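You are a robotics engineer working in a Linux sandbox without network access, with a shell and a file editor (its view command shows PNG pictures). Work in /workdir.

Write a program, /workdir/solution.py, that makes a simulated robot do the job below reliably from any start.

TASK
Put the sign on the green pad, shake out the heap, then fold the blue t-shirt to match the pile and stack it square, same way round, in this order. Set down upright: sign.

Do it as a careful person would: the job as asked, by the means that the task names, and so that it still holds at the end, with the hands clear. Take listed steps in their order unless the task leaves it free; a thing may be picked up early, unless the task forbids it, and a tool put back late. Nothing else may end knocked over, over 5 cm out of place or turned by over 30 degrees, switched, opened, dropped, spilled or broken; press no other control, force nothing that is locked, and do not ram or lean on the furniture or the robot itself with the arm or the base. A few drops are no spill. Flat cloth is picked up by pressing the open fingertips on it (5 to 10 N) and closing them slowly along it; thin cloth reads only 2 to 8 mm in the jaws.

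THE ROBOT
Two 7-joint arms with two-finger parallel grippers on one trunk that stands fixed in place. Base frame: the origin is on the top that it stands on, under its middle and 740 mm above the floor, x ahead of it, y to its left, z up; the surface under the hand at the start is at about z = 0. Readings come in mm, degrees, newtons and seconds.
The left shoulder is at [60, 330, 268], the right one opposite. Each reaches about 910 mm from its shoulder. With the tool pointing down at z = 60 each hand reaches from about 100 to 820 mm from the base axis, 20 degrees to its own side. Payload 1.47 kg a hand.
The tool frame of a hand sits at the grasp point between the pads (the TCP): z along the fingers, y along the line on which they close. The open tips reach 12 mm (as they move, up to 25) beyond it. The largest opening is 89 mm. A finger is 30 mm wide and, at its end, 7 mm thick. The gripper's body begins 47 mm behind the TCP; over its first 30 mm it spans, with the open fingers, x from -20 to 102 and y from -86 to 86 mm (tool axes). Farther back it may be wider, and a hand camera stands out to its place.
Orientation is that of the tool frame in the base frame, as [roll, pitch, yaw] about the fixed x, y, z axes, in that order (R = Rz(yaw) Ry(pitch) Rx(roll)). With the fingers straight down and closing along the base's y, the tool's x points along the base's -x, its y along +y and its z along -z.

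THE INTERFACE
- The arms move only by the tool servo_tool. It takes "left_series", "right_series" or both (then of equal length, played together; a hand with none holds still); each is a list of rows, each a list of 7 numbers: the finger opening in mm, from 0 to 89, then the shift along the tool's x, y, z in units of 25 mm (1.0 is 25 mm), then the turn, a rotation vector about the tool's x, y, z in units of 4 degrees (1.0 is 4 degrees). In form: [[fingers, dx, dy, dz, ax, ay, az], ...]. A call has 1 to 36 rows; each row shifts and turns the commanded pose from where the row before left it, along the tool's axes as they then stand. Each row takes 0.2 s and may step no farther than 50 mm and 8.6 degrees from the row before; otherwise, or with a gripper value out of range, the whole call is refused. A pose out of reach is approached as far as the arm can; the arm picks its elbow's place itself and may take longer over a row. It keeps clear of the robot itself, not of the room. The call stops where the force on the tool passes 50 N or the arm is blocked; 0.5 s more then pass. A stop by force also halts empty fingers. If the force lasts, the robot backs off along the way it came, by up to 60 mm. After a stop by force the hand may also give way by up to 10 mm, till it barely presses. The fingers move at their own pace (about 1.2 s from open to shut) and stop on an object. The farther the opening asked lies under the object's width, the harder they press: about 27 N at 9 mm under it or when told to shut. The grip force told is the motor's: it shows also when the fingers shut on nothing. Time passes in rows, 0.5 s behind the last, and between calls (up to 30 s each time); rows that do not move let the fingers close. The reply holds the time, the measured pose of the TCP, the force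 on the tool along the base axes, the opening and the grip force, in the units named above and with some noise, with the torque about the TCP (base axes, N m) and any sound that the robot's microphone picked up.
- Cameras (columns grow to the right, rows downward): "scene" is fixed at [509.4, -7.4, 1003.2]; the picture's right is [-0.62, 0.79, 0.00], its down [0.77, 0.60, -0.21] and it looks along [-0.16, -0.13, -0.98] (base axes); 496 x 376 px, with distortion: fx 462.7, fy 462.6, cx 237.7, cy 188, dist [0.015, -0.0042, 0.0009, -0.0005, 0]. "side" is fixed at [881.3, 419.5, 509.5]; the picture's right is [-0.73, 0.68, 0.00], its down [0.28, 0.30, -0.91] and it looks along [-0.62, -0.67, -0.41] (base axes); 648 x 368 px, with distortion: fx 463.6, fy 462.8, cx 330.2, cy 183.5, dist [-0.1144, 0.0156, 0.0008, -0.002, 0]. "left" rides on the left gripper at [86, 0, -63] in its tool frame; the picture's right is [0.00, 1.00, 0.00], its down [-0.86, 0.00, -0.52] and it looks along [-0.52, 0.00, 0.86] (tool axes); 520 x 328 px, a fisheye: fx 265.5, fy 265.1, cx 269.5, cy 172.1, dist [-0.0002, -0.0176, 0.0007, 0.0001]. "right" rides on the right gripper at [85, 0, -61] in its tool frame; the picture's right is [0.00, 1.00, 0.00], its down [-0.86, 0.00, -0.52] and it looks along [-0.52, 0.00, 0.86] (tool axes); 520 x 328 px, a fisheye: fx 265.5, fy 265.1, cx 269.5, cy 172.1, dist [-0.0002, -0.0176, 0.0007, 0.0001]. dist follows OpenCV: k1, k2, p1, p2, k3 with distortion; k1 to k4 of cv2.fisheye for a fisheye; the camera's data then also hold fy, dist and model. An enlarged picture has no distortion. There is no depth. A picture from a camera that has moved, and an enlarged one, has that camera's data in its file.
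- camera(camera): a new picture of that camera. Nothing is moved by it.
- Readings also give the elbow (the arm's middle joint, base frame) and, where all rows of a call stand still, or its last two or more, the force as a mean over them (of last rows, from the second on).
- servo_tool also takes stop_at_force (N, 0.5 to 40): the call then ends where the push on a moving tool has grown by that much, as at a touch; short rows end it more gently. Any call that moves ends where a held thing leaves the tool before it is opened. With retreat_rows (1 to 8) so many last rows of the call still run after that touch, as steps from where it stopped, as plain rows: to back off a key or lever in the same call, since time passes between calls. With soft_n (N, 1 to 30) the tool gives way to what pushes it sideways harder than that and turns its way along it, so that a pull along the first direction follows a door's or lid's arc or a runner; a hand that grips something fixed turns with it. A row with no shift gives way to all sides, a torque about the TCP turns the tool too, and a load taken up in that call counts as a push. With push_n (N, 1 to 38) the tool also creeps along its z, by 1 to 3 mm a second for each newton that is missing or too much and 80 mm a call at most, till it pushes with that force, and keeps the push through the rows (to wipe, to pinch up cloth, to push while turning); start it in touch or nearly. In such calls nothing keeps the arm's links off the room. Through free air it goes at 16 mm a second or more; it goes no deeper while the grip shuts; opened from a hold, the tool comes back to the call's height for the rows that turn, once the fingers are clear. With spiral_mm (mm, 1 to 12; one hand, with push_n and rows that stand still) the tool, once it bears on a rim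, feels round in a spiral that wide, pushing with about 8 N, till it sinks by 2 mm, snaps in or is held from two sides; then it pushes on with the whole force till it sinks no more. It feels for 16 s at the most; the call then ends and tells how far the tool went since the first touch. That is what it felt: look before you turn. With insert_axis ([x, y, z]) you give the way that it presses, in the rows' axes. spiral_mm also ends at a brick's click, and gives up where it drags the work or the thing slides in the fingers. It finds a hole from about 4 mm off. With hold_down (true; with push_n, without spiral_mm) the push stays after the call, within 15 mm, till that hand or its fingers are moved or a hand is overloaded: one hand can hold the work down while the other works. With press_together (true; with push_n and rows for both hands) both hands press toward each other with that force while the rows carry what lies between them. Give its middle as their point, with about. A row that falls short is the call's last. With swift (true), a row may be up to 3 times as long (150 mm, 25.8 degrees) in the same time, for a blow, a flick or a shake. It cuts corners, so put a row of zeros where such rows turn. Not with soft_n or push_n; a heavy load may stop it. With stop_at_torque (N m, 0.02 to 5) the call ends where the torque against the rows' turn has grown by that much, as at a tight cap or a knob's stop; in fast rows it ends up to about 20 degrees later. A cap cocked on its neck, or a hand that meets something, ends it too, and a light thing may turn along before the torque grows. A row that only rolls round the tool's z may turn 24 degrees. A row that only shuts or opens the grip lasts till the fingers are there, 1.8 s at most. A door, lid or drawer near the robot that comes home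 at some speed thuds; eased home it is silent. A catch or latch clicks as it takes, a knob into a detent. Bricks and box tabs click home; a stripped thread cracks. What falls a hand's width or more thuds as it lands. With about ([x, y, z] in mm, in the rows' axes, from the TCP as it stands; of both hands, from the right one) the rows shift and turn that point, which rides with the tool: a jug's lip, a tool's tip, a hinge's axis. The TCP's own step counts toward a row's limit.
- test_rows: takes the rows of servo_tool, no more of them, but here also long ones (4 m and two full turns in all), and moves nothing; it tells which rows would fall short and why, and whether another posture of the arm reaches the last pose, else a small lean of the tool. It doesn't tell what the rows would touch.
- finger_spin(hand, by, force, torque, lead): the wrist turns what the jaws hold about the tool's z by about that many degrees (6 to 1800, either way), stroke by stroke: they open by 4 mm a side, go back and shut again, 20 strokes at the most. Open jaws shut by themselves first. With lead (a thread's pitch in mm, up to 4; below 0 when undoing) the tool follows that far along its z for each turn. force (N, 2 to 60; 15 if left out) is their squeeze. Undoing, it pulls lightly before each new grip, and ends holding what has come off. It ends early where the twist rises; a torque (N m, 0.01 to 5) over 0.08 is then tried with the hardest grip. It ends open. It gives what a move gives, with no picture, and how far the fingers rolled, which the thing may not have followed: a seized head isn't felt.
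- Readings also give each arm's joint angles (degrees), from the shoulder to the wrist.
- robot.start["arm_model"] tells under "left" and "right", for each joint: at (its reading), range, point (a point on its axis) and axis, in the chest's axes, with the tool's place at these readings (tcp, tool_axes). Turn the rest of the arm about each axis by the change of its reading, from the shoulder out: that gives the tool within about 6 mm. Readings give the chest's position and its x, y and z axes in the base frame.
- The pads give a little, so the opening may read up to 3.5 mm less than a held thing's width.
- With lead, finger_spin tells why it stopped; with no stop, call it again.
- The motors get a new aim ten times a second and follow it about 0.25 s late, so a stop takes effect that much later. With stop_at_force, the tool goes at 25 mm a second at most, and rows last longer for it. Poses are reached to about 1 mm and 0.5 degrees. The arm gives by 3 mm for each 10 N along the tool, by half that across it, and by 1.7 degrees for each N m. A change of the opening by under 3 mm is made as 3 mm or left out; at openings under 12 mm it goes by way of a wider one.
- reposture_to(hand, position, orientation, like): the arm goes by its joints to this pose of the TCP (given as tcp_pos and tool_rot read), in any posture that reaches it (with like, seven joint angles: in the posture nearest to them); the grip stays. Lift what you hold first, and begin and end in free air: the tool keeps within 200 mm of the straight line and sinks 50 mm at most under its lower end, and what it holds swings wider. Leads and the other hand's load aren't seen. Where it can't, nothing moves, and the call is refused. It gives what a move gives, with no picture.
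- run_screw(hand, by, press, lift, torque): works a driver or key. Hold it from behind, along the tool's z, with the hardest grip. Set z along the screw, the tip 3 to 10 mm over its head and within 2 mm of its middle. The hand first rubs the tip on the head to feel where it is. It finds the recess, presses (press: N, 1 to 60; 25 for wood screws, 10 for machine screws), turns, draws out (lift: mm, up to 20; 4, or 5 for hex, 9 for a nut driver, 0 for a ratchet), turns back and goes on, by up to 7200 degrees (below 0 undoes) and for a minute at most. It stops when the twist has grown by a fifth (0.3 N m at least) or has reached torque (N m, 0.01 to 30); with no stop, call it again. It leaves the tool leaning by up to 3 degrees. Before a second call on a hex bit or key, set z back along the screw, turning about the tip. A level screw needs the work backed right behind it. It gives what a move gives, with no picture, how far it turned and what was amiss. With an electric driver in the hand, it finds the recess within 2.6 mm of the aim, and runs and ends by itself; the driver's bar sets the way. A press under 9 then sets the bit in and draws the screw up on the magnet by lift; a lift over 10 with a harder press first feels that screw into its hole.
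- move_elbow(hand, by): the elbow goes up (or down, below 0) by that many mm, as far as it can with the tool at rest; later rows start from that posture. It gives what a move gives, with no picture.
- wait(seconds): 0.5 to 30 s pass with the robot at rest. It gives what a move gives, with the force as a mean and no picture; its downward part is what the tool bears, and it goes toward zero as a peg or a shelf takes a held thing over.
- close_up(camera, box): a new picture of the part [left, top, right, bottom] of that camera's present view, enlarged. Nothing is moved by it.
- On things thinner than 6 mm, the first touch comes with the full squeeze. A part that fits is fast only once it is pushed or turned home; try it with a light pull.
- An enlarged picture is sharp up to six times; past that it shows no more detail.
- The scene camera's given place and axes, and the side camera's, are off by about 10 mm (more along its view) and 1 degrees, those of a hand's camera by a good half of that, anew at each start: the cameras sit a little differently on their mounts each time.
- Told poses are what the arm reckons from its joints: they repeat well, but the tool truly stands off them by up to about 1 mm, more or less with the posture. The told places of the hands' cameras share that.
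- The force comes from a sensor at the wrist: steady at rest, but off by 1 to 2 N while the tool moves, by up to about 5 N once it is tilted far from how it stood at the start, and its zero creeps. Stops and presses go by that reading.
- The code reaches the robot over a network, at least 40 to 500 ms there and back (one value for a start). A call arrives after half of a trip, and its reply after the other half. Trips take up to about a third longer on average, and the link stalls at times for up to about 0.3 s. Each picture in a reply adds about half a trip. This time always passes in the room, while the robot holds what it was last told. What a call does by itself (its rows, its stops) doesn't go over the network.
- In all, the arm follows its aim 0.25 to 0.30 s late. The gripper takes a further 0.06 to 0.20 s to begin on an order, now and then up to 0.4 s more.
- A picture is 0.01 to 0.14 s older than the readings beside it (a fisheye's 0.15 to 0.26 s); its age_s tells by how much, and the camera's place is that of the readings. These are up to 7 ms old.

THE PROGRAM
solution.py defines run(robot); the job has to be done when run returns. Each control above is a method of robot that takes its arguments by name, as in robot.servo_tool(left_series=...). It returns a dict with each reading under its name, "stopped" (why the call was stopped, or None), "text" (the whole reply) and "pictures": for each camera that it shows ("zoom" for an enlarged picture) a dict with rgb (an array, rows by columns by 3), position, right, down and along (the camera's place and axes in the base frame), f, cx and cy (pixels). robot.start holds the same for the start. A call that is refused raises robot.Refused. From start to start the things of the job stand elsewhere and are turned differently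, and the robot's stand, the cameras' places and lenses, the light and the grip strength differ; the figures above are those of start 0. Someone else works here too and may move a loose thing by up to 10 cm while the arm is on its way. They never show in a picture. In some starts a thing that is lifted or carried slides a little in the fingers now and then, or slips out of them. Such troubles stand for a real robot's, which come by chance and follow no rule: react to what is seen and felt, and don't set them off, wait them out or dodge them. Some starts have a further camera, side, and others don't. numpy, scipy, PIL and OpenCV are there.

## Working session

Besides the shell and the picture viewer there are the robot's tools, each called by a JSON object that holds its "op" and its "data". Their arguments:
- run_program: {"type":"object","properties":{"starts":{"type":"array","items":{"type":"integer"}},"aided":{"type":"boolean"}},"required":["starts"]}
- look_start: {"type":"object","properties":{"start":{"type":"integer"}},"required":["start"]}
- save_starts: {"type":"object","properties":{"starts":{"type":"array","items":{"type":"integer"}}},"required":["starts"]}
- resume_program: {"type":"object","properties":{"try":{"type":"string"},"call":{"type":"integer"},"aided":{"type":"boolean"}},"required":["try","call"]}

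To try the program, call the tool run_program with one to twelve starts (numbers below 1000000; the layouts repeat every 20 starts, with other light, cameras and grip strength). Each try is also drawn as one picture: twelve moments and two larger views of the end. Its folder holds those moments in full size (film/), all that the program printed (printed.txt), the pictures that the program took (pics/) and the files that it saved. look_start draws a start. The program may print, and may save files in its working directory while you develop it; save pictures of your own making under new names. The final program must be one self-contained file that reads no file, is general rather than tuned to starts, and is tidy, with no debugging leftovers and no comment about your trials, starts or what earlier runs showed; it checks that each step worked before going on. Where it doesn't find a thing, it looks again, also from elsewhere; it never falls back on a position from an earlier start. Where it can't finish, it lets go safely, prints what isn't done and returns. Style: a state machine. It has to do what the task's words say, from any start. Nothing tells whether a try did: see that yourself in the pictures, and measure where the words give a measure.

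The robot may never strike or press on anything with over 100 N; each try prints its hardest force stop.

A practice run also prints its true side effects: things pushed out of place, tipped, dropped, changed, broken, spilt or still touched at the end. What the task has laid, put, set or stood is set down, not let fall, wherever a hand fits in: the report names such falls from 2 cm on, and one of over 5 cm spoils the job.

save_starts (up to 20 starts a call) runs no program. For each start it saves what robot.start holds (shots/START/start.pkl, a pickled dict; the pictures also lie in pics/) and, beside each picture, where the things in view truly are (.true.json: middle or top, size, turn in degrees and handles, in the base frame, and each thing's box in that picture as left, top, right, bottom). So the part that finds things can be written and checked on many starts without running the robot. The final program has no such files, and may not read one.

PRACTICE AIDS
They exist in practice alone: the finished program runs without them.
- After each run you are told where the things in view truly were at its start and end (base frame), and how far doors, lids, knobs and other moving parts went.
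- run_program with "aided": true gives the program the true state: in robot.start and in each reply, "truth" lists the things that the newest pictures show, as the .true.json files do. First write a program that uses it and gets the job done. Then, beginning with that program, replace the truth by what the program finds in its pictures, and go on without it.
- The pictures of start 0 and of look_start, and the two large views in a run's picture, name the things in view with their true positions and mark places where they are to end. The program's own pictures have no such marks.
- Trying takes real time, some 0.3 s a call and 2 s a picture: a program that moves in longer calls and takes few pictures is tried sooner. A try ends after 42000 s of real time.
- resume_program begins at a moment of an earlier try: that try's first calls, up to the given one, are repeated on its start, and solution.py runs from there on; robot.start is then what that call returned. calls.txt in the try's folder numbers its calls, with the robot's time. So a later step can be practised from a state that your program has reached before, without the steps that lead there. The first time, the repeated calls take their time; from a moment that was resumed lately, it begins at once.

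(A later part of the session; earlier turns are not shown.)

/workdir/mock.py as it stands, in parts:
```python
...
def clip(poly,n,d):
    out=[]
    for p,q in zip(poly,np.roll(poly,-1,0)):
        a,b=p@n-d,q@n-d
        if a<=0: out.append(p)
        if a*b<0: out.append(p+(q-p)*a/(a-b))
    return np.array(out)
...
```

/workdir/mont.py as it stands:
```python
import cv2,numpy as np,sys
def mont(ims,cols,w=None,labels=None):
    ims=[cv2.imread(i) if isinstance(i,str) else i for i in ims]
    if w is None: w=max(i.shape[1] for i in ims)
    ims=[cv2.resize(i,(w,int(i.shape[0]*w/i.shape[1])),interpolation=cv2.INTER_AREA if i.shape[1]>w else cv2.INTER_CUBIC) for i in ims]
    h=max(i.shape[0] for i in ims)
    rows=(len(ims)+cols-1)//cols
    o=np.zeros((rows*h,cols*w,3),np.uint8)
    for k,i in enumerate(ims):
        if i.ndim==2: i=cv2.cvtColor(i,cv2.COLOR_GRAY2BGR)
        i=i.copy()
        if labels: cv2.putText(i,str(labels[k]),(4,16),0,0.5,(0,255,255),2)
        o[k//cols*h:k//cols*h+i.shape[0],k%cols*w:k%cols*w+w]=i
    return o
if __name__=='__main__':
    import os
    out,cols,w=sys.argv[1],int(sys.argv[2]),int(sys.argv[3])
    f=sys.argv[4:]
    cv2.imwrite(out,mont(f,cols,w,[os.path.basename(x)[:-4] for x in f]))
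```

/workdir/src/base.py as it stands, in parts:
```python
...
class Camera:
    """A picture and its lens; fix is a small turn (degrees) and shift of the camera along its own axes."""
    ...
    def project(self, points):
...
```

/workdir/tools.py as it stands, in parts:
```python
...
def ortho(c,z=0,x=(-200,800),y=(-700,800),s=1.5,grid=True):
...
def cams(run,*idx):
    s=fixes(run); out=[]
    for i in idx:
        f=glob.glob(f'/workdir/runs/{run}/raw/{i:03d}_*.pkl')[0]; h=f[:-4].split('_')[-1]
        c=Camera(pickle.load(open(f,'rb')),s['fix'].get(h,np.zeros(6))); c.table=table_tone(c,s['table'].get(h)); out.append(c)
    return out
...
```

View /workdir/v/a.jpg

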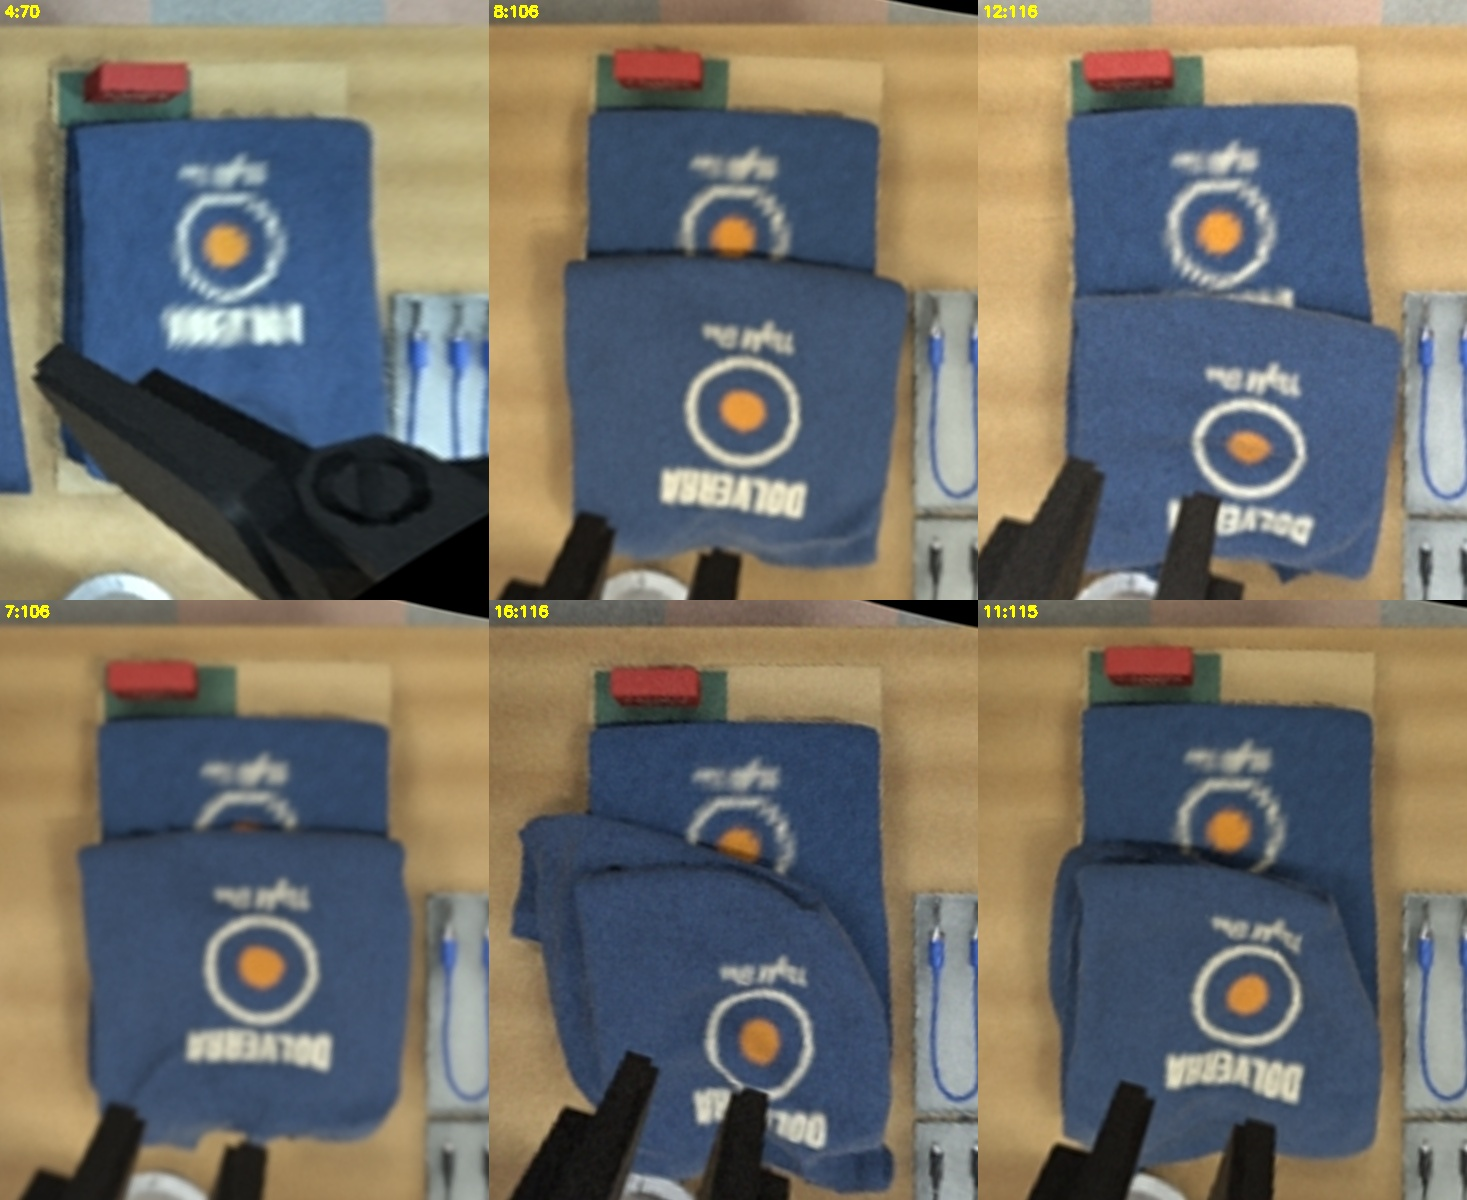

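```bash
cd /workdir; cat > t3.py <<'EOF'
import sys,re
from tools import *
run=sys.argv[1]; starts=sys.argv[2:]
ims=[];lab=[]
for s in starts:
    fs=sorted(glob.glob(f'runs/{run}_start{s}/states/*_check_stack.pkl'))
    if not fs: continue
    k=int(os.path.basename(fs[0])[:3])
    i=[int(os.path.basename(f)[:3]) for f in sorted(glob.glob(f'runs/{run}_start{s}/raw/*_right.pkl'))]; i=[x for x in i if x>k][0]
    c,=cams(f'{run}_start{s}',i)
    ims.append(ortho(c,55,(120,660),(-640,-200),0.9,False)); lab.append(f'{s}:{i}')
cv2.imwrite('v/a.jpg',mont(ims,3,489,lab))
EOF
python3 t3.py 016 8 12 7 16 11; for s in 8 12 7 16 11; do ls runs/016_start$s/raw | grep "side\|scene" | tr '\n' ' '; echo; done; sed -n '/== stack 1/,$p' runs/016_start8/log.txt | cut -c1-250; sed -n '/== stack 1/,$p' runs/016_start7/log.txt | cut -c1-250
```

```text
000_scene.pkl 000_side.pkl 091_side.pkl 093_side.pkl 095_side.pkl 097_side.pkl 102_side.pkl 107_side.pkl 
000_scene.pkl 000_side.pkl 101_side.pkl 103_side.pkl 105_side.pkl 107_side.pkl 112_side.pkl 117_side.pkl 
000_scene.pkl 000_side.pkl 091_side.pkl 093_side.pkl 095_side.pkl 097_side.pkl 102_side.pkl 107_side.pkl 
000_scene.pkl 000_side.pkl 101_side.pkl 103_side.pkl 105_side.pkl 107_side.pkl 112_side.pkl 117_side.pkl 
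000_scene.pkl 000_side.pkl 100_side.pkl 102_side.pkl 104_side.pkl 106_side.pkl 111_side.pkl 116_side.pkl 
== stack 1
 #84 look_from real 4832 t=180.8  | l [380, 250, 517, -14, 14, -3] F[-0.4, 0.2, 0.0] w36.0 | r [312, -69, 517, 46, 16, 17] F[0.1, 0.1, 0.4] w35.6
   #85 truth [[369, 214, 17], [282, 231, 22], [416, 126, 5], [402, 163, 16]] neck [349, 263, 4] top 43.0 open 0.29
   #86 truth [[369, 214, 17], [282, 231, 22], [416, 126, 5], [402, 163, 16]] neck [349, 263, 4] top 43.0 open 0.29
   #86 cloth area 97504 ink 0
packet [353.  99.] [357. 283.] 88.1 6
 #87 look_from real 4841 t=183.1  | r [440, -385, 428, -8, 24, -4] F[0.3, 0.0, 0.5] w35.6
   #88 truth [[369, 214, 17], [282, 231, 22], [416, 126, 5], [402, 163, 16]] neck [349, 263, 4] top 43.0 open 0.29
edges [array([154., 122.]), array([ 154., -122.])]
 #89 pinch real 4905 t=188.8  | l [236, 230, 7, -2, 0, 0] F[-0.3, -0.5, 1.6] w62.4 | r [477, 220, 4, 8, 0, 0] F[0.3, -0.2, 1.1] w62.0
 #90 pinch real 5171 t=193.4  | l [238, 230, 9, -2, 0, 0] F[-0.2, -0.4, 7.4] w6.4 | r [478, 221, 7, 8, 0, 0] F[1.5, -0.4, 8.0] w6.8
   #91 truth [[370, 230, 15], [284, 236, 26], [417, 144, 5], [403, 182, 16]] neck [346, 261, 15] top 39.0 open 0.27
 #92 carry real 5350 t=196.7  | l [228, 26, 397, -2, 0, 0] F[0.3, -0.4, -0.4] w5.2 | r [473, 20, 395, 8, 1, 1] F[-0.3, 0.0, -0.3] w4.8
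   #93 truth [[360, 34, 390], [278, 34, 408], [400, 38, 277], [401, 15, 333]] neck [340, 55, 406] top 417.0 open 0.06
 #94 carry real 5584 t=202.3  | l [553, -292, 348, -90, 25, -31] F[-0.1, 0.3, -0.1] w4.8 | r [551, -536, 349, -80, 0, 0] F[0.1, 0.4, -0.7] w4.0
   #95 truth [[558, -425, 338], [551, -335, 370], [565, -434, 219], [546, -466, 282]] neck [588, -404, 356] top 376.0 open 0.07
 #96 carry real 5803 t=206.7  | l [294, -291, 62, -90, 0, 0] F[1.3, -0.7, 1.8] w4.8 | r [290, -536, 63, -81, 0, 0] F[1.2, 0.8, 1.4] w4.4
   #97 truth [[286, -422, 53], [291, -341, 73], [431, -414, 56], [366, -464, 54]] neck [319, -401, 83] top 98.0 open 0.23
 #98 let_go real 5973 t=210.9  | l [204, -291, 146, -90, 0, 0] F[0.1, -0.3, 0.4] w40.0 | r [201, -534, 149, -80, 0, 0] F[0.0, 0.1, 0.1] w40.4
== check_stack 1
 #99 look_from real 5987 t=214.2  | l [329, 198, 398, -20, 0, 0] F[0.1, -0.3, 0.2] w40.0 | r [370, -412, 496, -15, 18, -5] F[0.1, 0.1, 0.1] w40.4
   #100 truth [[266, -422, 52], [242, -343, 56], [406, -415, 53], [319, -468, 54]] neck [211, -401, 47] top 94.0 open 0.27
      {'name': 'blue tour t-shirt', 'centre': [382.0, -414.0, 61.0], 'corners': [[236.0, -273.0, 58.0], [203.0, -548.0, 65.0], [515.0, -563.0, 66.0], [529.0, -272.0, 70.0]], 'top_z': 94.0, 'lies_open': 0.27}
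   #101 truth [[266, -422, 52], [242, -343, 56], [406, -415, 53], [319, -468, 54]] neck [211, -401, 47] top 94.0 open 0.27
      {'name': 'blue tour t-shirt', 'centre': [382.0, -414.0, 61.0], 'corners': [[236.0, -273.0, 58.0], [203.0, -548.0, 65.0], [515.0, -563.0, 66.0], [529.0, -272.0, 70.0]], 'top_z': 94.0, 'lies_open': 0.27}
stack [-14.  -3.] [366. 290.] -0.7 7
   #102 truth [[266, -422, 52], [242, -343, 56], [406, -415, 53], [319, -468, 54]] neck [211, -401, 47] top 94.0 open 0.27
      {'name': 'blue tour t-shirt', 'centre': [382.0, -414.0, 61.0], 'corners': [[236.0, -273.0, 58.0], [203.0, -548.0, 65.0], [515.0, -563.0, 66.0], [529.0, -272.0, 70.0]], 'top_z': 94.0, 'lies_open': 0.27}
== brush 1
 #103 brush real 6153 t=220.8  | l [216, -304, 151, -90, 0, 0] F[-0.1, -0.4, 0.2] w14.0 | r [213, -522, 153, -80, -1, 0] F[0.2, 0.2, 0.4] w14.4
== check_stack 2
 #104 look_from real 6217 t=223.7  | l [330, 198, 397, -20, 0, 0] F[-0.1, -0.4, 0.3] w14.0 | r [369, -411, 497, -15, 18, -5] F[0.2, 0.5, 0.5] w14.4
   #105 truth [[188, -419, 28], [159, -347, 22], [310, -416, 55], [220, -466, 55]] neck [187, -401, 2] top 90.0 open 0.24
      {'name': 'blue tour t-shirt', 'centre': [279.0, -415.0, 54.0], 'corners': [[147.0, -553.0, 36.0], [401.0, -571.0, 55.0], [425.0, -275.0, 69.0], [158.0, -278.0, 32.0]], 'top_z': 90.0, 'lies_open': 0.24}
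   #106 truth [[188, -419, 28], [159, -347, 22], [310, -416, 55], [220, -466, 55]] neck [187, -401, 2] top 90.0 open 0.24
      {'name': 'blue tour t-shirt', 'centre': [279.0, -415.0, 54.0], 'corners': [[147.0, -553.0, 36.0], [401.0, -571.0, 55.0], [425.0, -275.0, 69.0], [158.0, -278.0, 32.0]], 'top_z': 90.0, 'lies_open': 0.24}
stack [-37.  -3.] [411. 280.] -0.6 22
   #107 truth [[188, -419, 28], [159, -347, 22], [310, -416, 55], [220, -466, 55]] neck [187, -401, 2] top 90.0 open 0.24
      {'name': 'blue tour t-shirt', 'centre': [279.0, -415.0, 54.0], 'corners': [[147.0, -553.0, 36.0], [401.0, -571.0, 55.0], [425.0, -275.0, 69.0], [158.0, -278.0, 32.0]], 'top_z': 90.0, 'lies_open': 0.24}
== stack 1
 #84 look_from real 4597 t=177.7  | l [379, 251, 515, -14, 14, -4] F[0.2, 0.4, -0.4] w36.4 | r [310, -71, 520, 46, 17, 18] F[-0.3, 0.5, 0.1] w35.6
   #85 truth [[362, 228, 15], [271, 234, 10], [413, 138, 5], [414, 169, 15]] neck [351, 266, 3] top 43.0 open 0.29
   #86 truth [[362, 228, 15], [271, 234, 10], [413, 138, 5], [414, 169, 15]] neck [351, 266, 3] top 43.0 open 0.29
   #86 cloth area 96964 ink 0
packet [358. 103.] [359. 284.] 91.4 3
 #87 look_from real 4609 t=180.4  | r [432, -392, 430, -10, 24, -4] F[-0.2, 0.4, 0.0] w35.6
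   #88 truth [[362, 228, 15], [271, 234, 10], [413, 138, 5], [414, 169, 15]] neck [351, 266, 3] top 43.0 open 0.29
edges [array([156., 122.]), array([ 154., -122.])]
 #89 pinch real 4652 t=186.3  | l [231, 225, 6, 1, 0, -3] F[0.1, 0.2, 0.1] w66.4 | r [477, 230, 11, 11, 0, -3] F[-0.3, 0.4, 0.3] w65.7
 #90 pinch real 4899 t=191.9  | l [233, 225, 7, 2, 0, -3] F[0.4, -0.9, 8.8] w9.7 | r [478, 230, 5, 12, 1, -3] F[0.6, -0.9, 8.1] w8.4
   #91 truth [[362, 236, 22], [271, 240, 27], [412, 156, 5], [412, 187, 15]] neck [355, 251, 9] top 41.0 open 0.25
 #92 carry real 5069 t=195.3  | l [235, 21, 396, 1, 0, 0] F[1.4, 0.0, -0.6] w9.2 | r [485, 28, 393, 11, 3, 3] F[-1.3, 0.5, -0.7] w6.4
   #93 truth [[364, 5, 406], [279, 28, 421], [409, 33, 299], [420, 10, 347]] neck [360, 42, 394] top 428.0 open 0.06
 #94 carry real 5315 t=200.4  | l [546, -296, 344, -90, 24, -31] F[0.5, -0.4, -3.2] w8.4 | r [549, -543, 351, -80, 0, 0] F[-0.4, 1.2, -0.6] w4.8
   #95 truth [[527, -417, 357], [541, -330, 382], [553, -454, 248], [532, -479, 299]] neck [562, -421, 355] top 386.0 open 0.07
 #96 carry real 5495 t=204.2  | l [291, -295, 66, -90, 0, 0] F[1.6, -1.1, 1.7] w8.8 | r [292, -543, 66, -80, 0, 0] F[1.7, 1.6, 2.9] w5.2
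   #97 truth [[268, -417, 68], [288, -339, 90], [388, -447, 69], [328, -480, 53]] neck [308, -422, 76] top 98.0 open 0.22
 #98 let_go real 5636 t=208.0  | l [291, -294, 154, -90, 0, 0] F[0.1, 0.2, 0.0] w49.6 | r [291, -543, 155, -80, 0, 0] F[-0.2, 0.4, 0.0] w49.6
== check_stack 1
 #99 look_from real 5643 t=210.5  | l [332, 201, 398, -21, 0, 0] F[0.1, 0.1, 0.0] w49.6 | r [371, -420, 500, -16, 18, -5] F[0.0, 0.4, 0.0] w49.6
   #100 truth [[264, -416, 59], [254, -345, 68], [390, -446, 70], [329, -481, 54]] neck [295, -421, 70] top 97.0 open 0.24
      {'name': 'blue tour t-shirt', 'centre': [400.0, -422.0, 64.0], 'corners': [[245.0, -532.0, 76.0], [516.0, -563.0, 61.0], [536.0, -281.0, 57.0], [248.0, -281.0, 60.0]], 'top_z': 97.0, 'lies_open': 0.24}
   #101 truth [[264, -416, 59], [254, -345, 68], [390, -446, 70], [329, -481, 54]] neck [295, -421, 70] top 97.0 open 0.24
      {'name': 'blue tour t-shirt', 'centre': [400.0, -422.0, 64.0], 'corners': [[245.0, -532.0, 76.0], [516.0, -563.0, 61.0], [536.0, -281.0, 57.0], [248.0, -281.0, 60.0]], 'top_z': 97.0, 'lies_open': 0.24}
stack [-2. -4.] [345. 288.] -1.4 5
   #102 truth [[264, -416, 59], [254, -345, 68], [390, -446, 70], [329, -481, 54]] neck [295, -421, 70] top 97.0 open 0.24
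      {'name': 'blue tour t-shirt', 'centre': [400.0, -422.0, 64.0], 'corners': [[245.0, -532.0, 76.0], [516.0, -563.0, 61.0], [536.0, -281.0, 57.0], [248.0, -281.0, 60.0]], 'top_z': 97.0, 'lies_open': 0.24}
== brush 1
 #103 brush real 5781 t=217.0  left hand out of reach, approached as far as the arm can: row 20 (row 20: the arm would meet the other arm; short by 29.0 mm and 4.0 degrees) | l [210, -309, 124, -90, -4, 0] F[0.0, 0.1, -0.3] w13.6 | r [211, -528, 155,
== check_stack 2
 #104 look_from real 5801 t=219.2  | l [330, 202, 398, -20, 0, 0] F[0.1, 0.2, -0.2] w13.6 | r [371, -420, 500, -16, 18, -5] F[-0.2, 0.3, 0.0] w13.6
   #105 truth [[190, -412, 54], [173, -352, 32], [300, -446, 70], [249, -478, 54]] neck [179, -423, 35] top 94.0 open 0.24
      {'name': 'blue tour t-shirt', 'centre': [308.0, -421.0, 60.0], 'corners': [[158.0, -302.0, 16.0], [157.0, -537.0, 1.0], [444.0, -558.0, 57.0], [436.0, -273.0, 68.0]], 'top_z': 94.0, 'lies_open': 0.24}
   #106 truth [[190, -412, 54], [173, -352, 32], [300, -446, 70], [249, -478, 54]] neck [179, -423, 35] top 94.0 open 0.24
      {'name': 'blue tour t-shirt', 'centre': [308.0, -421.0, 60.0], 'corners': [[158.0, -302.0, 16.0], [157.0, -537.0, 1.0], [444.0, -558.0, 57.0], [436.0, -273.0, 68.0]], 'top_z': 94.0, 'lies_open': 0.24}
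stack [-23.  -1.] [385. 283.] 2.1 9
   #107 truth [[190, -412, 54], [173, -352, 32], [300, -446, 70], [249, -478, 54]] neck [179, -423, 35] top 94.0 open 0.24
      {'name': 'blue tour t-shirt', 'centre': [308.0, -421.0, 60.0], 'corners': [[158.0, -302.0, 16.0], [157.0, -537.0, 1.0], [444.0, -558.0, 57.0], [436.0, -273.0, 68.0]], 'top_z': 94.0, 'lies_open': 0.24}
```

View /workdir/v/a.jpg

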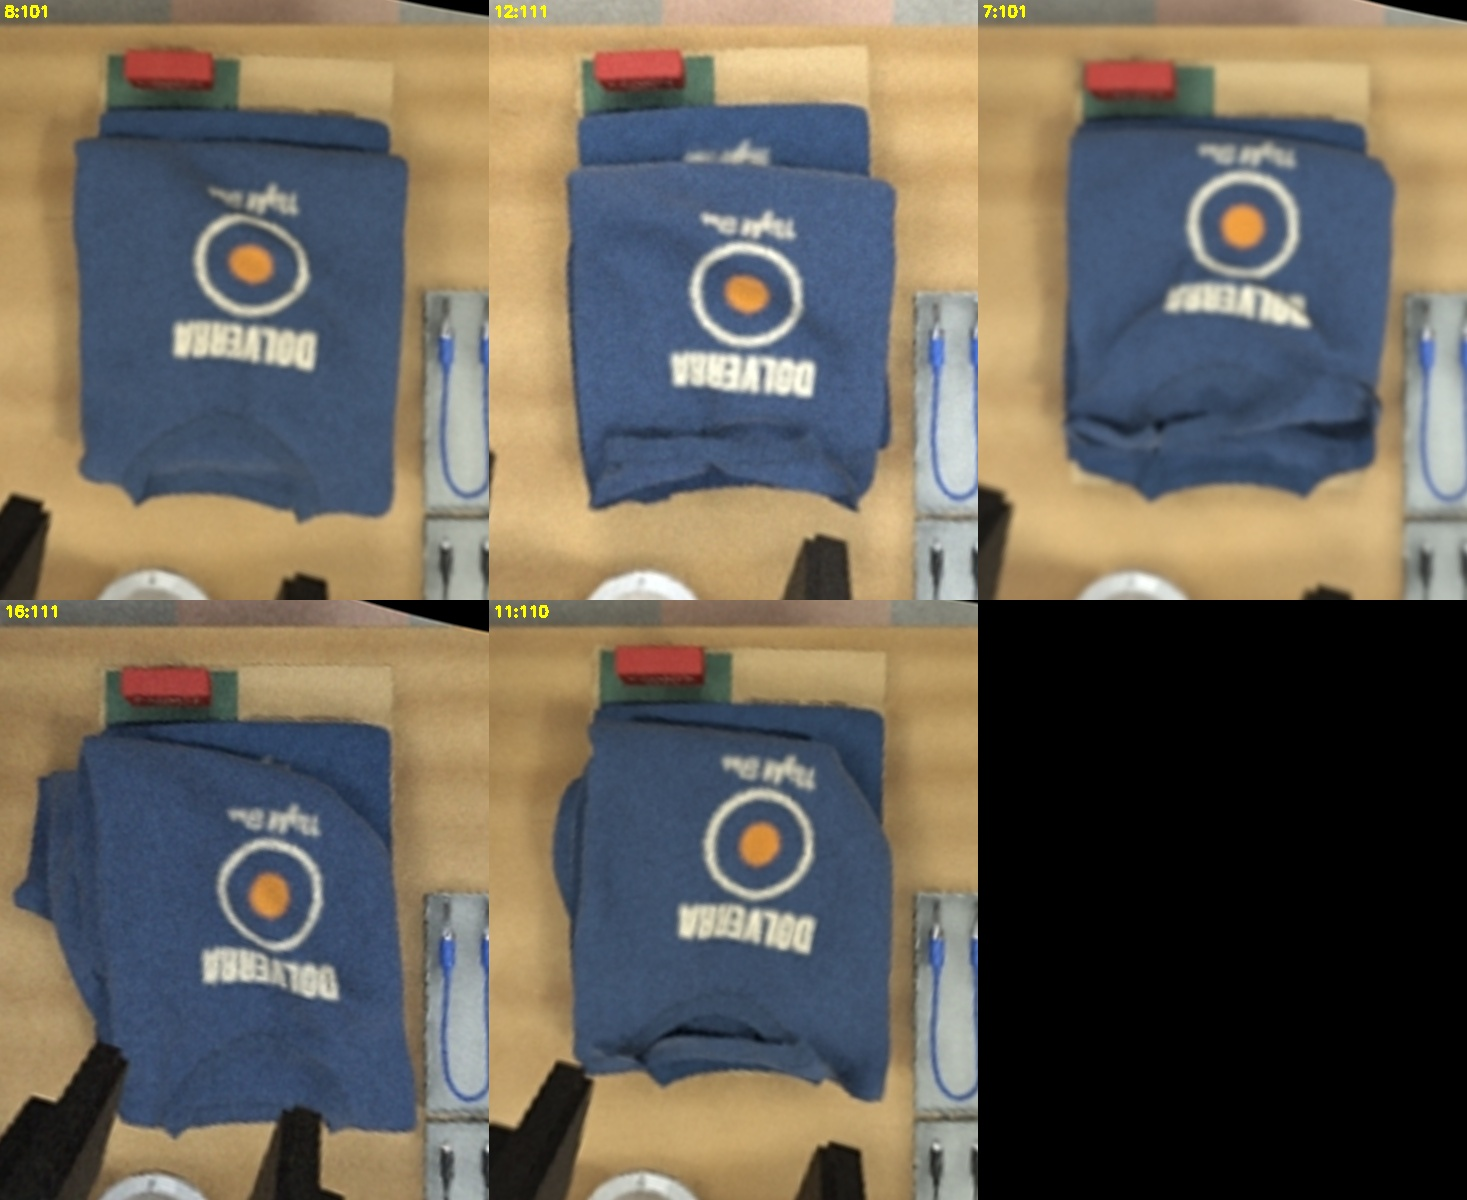

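```bash
cd /workdir; cat > t4.py <<'EOF'
import sys
from tools import *
run=sys.argv[1]; starts=sys.argv[2:]
ims=[];lab=[]
for s in starts:
    fs=[f for f in sorted(glob.glob(f'runs/{run}_start{s}/raw/*_side.pkl')) if '000_' not in f][:5]
    for k,f in enumerate(fs):
        c=Camera(pickle.load(open(f,'rb')))
        ctr=[(350,200,20),(350,25,240),(550,-420,230),(400,-420,70),(380,-420,60)][k]; half=[110,150,105,90,90][k]
        u,v=c.project(np.array(ctr,float)); M=np.float32([[1,0,half-u],[0,1,half*.8-v]])
        im=cv2.warpAffine(np.ascontiguousarray(c.rgb[...,::-1]),M,(2*half,int(1.6*half)))
        ims.append(im); lab.append(f'{s}:{os.path.basename(f)[:3]}')
cv2.imwrite('v/a.jpg',mont(ims,5,380,lab))
EOF
python3 t4.py 016 8 12 7 16 11
```

```text
(no output)
```

View /workdir/v/a.jpg

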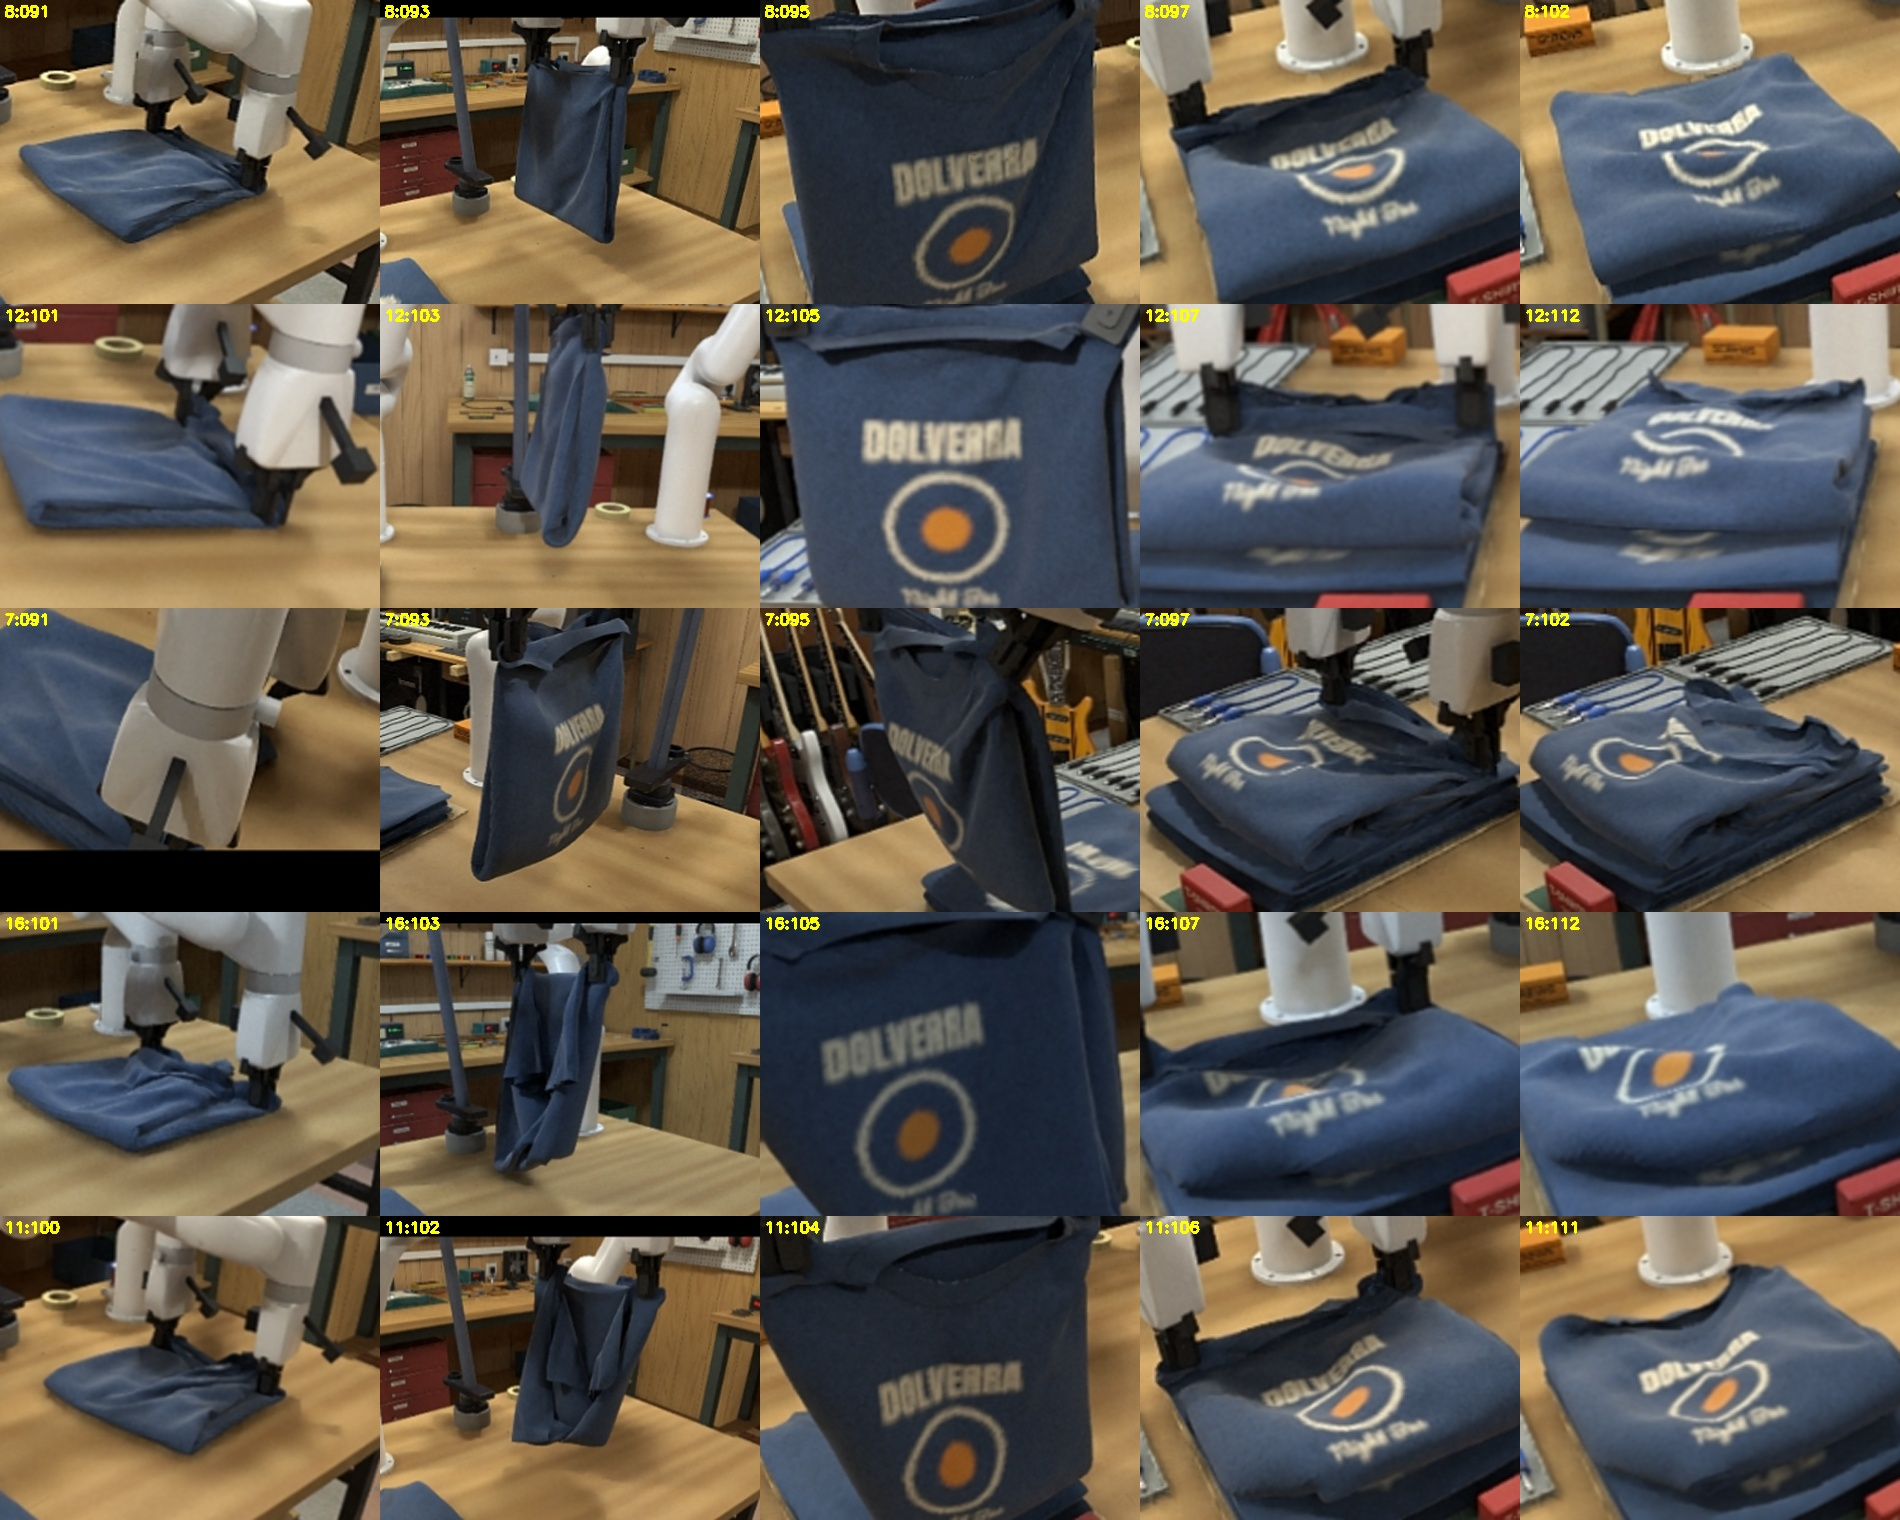

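```bash
cd /workdir; cat > t5.py <<'EOF'
import sys
from tools import *
run=sys.argv[1]; state=sys.argv[2]; starts=sys.argv[3:]
ims=[];lab=[]
def stretch(im):
    g=im.astype(np.float32); return np.clip((g-10)*1.7,0,255).astype(np.uint8)
for s in starts:
    fs=sorted(glob.glob(f'runs/{run}_start{s}/states/*_{state}.pkl'))
    if not fs: continue
    k=int(os.path.basename(fs[-1])[:3])
    i=[int(os.path.basename(f)[:3]) for f in sorted(glob.glob(f'runs/{run}_start{s}/raw/*_left.pkl'))]; i=[x for x in i if x>k][0]
    a,b=cams(f'{run}_start{s}',i,i+1)
    if state=='stack': X,Y,sc,mid=(160,560),(-130,330),0.75,60
    elif state=='fold_hem': X,Y,sc,mid=(150,560),(-290,490),0.85,100
    else: X,Y,sc,mid=(130,700),(-310,520),1.3,100
    A=ortho(a,12,X,Y,sc,False); B=ortho(b,12,X,Y,sc,False); n=int((Y[1]-mid)/sc); A[:,n:]=B[:,n:]
    ims.append(stretch(A)); lab.append(f'{s}:{i}')
cv2.imwrite('v/a.jpg',mont(ims,2 if state=='fold_hem' else 3,None,lab))
EOF
python3 t5.py 016 stack 8 12 7 16 11; cp v/a.jpg v/b.jpg; python3 t5.py 016 fold_hem 8 12 7 16 11; sed -n '/== study 2/,$p' runs/016_start11/log.txt | grep -v "^ #" | grep -v "^      " | cut -c1-190 | awk '/truth/{if($0!=p){l=$0}; next} {if(l!=""){print l; l=""}; print}'
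```

```text
== study 2
   #71 truth [[188, -224, 2], [627, -217, 10], [689, 291, -74], [332, 294, 1]] neck [396, 436, 2] top 34.0 open 0.87
   #71 cloth area 297000 ink 12472 lie [385. 446.] turn 2.5 score 1597 stray 20 up True neck 1.00 hem 1.00 seam 0.33 cov 1.000
== turn_over 1
grabs {'left': (array([542., 390.]), array([154., -62.]), -88), 'right': (array([ 562., -202.]), array([ 148., -655.]), 92)}
== fold_side 1
   #79 truth [[584, -226, 15], [260, -227, 16], [396, 304, 8], [684, 314, -16]] neck [328, 433, 2] top 23.0 open 0.78
   #79 cloth area 267852 ink 0 lie [329. 445.] turn 3.0 score 1227 stray 0 up False neck 1.00 hem 0.94 seam 0.17 cov 1.000
near [-142.0, -139.0, -139.0, -137.0, -140.0, -138.0, -140.0, -145.0, -147.0, -151.0, -156.0, -162.0, -166.0]
grabs {'left': (array([628., 329.]), array([ 293., -132.])), 'right': (array([ 575., -205.]), array([ 212., -662.]))} [132. 161.] [152. 123.]
== fold_hem 1
   #86 truth [[367, -219, 8], [273, -227, 16], [407, 300, 5], [423, 337, 21]] neck [343, 433, 2] top 25.0 open 0.55
   #86 cloth area 187640 ink 0
packet [353. 109.] [677. 285.] 89.7 9
   #90 truth [[374, -223, 344], [265, -228, 361], [408, 90, 5], [424, 127, 21]] neck [345, 227, 2] top 361.0 open 0.4
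   #90 cloth area 110020 ink 140
collar [353. 244.]
== stack 1
   #95 truth [[424, 296, 7], [266, 257, 8], [410, 142, 5], [425, 184, 10]] neck [342, 275, 2] top 64.0 open 0.28
   #95 cloth area 94084 ink 0
packet [358. 116.] [349. 286.] 93.6 5
   #97 truth [[424, 296, 7], [266, 257, 8], [410, 142, 5], [425, 184, 10]] neck [342, 275, 2] top 64.0 open 0.28
edges [array([151., 117.]), array([ 150., -117.])]
   #106 truth [[458, -386, 57], [309, -339, 91], [439, -351, 56], [384, -525, 47]] neck [319, -417, 77] top 103.0 open 0.22
== check_stack 1
   #110 truth [[452, -385, 58], [237, -341, 52], [430, -352, 54], [345, -526, 46]] neck [268, -409, 62] top 108.0 open 0.25
stack [-9.  6.] [357. 285.] -0.2 18
   #111 truth [[452, -385, 58], [237, -341, 52], [430, -352, 54], [345, -526, 46]] neck [268, -409, 62] top 108.0 open 0.25
== brush 1
== check_stack 2
   #115 truth [[391, -382, 56], [159, -339, 2], [317, -354, 46], [221, -524, 40]] neck [179, -396, 2] top 118.0 open 0.23
stack [-42.   4.] [425. 273.] -5.5 19
```

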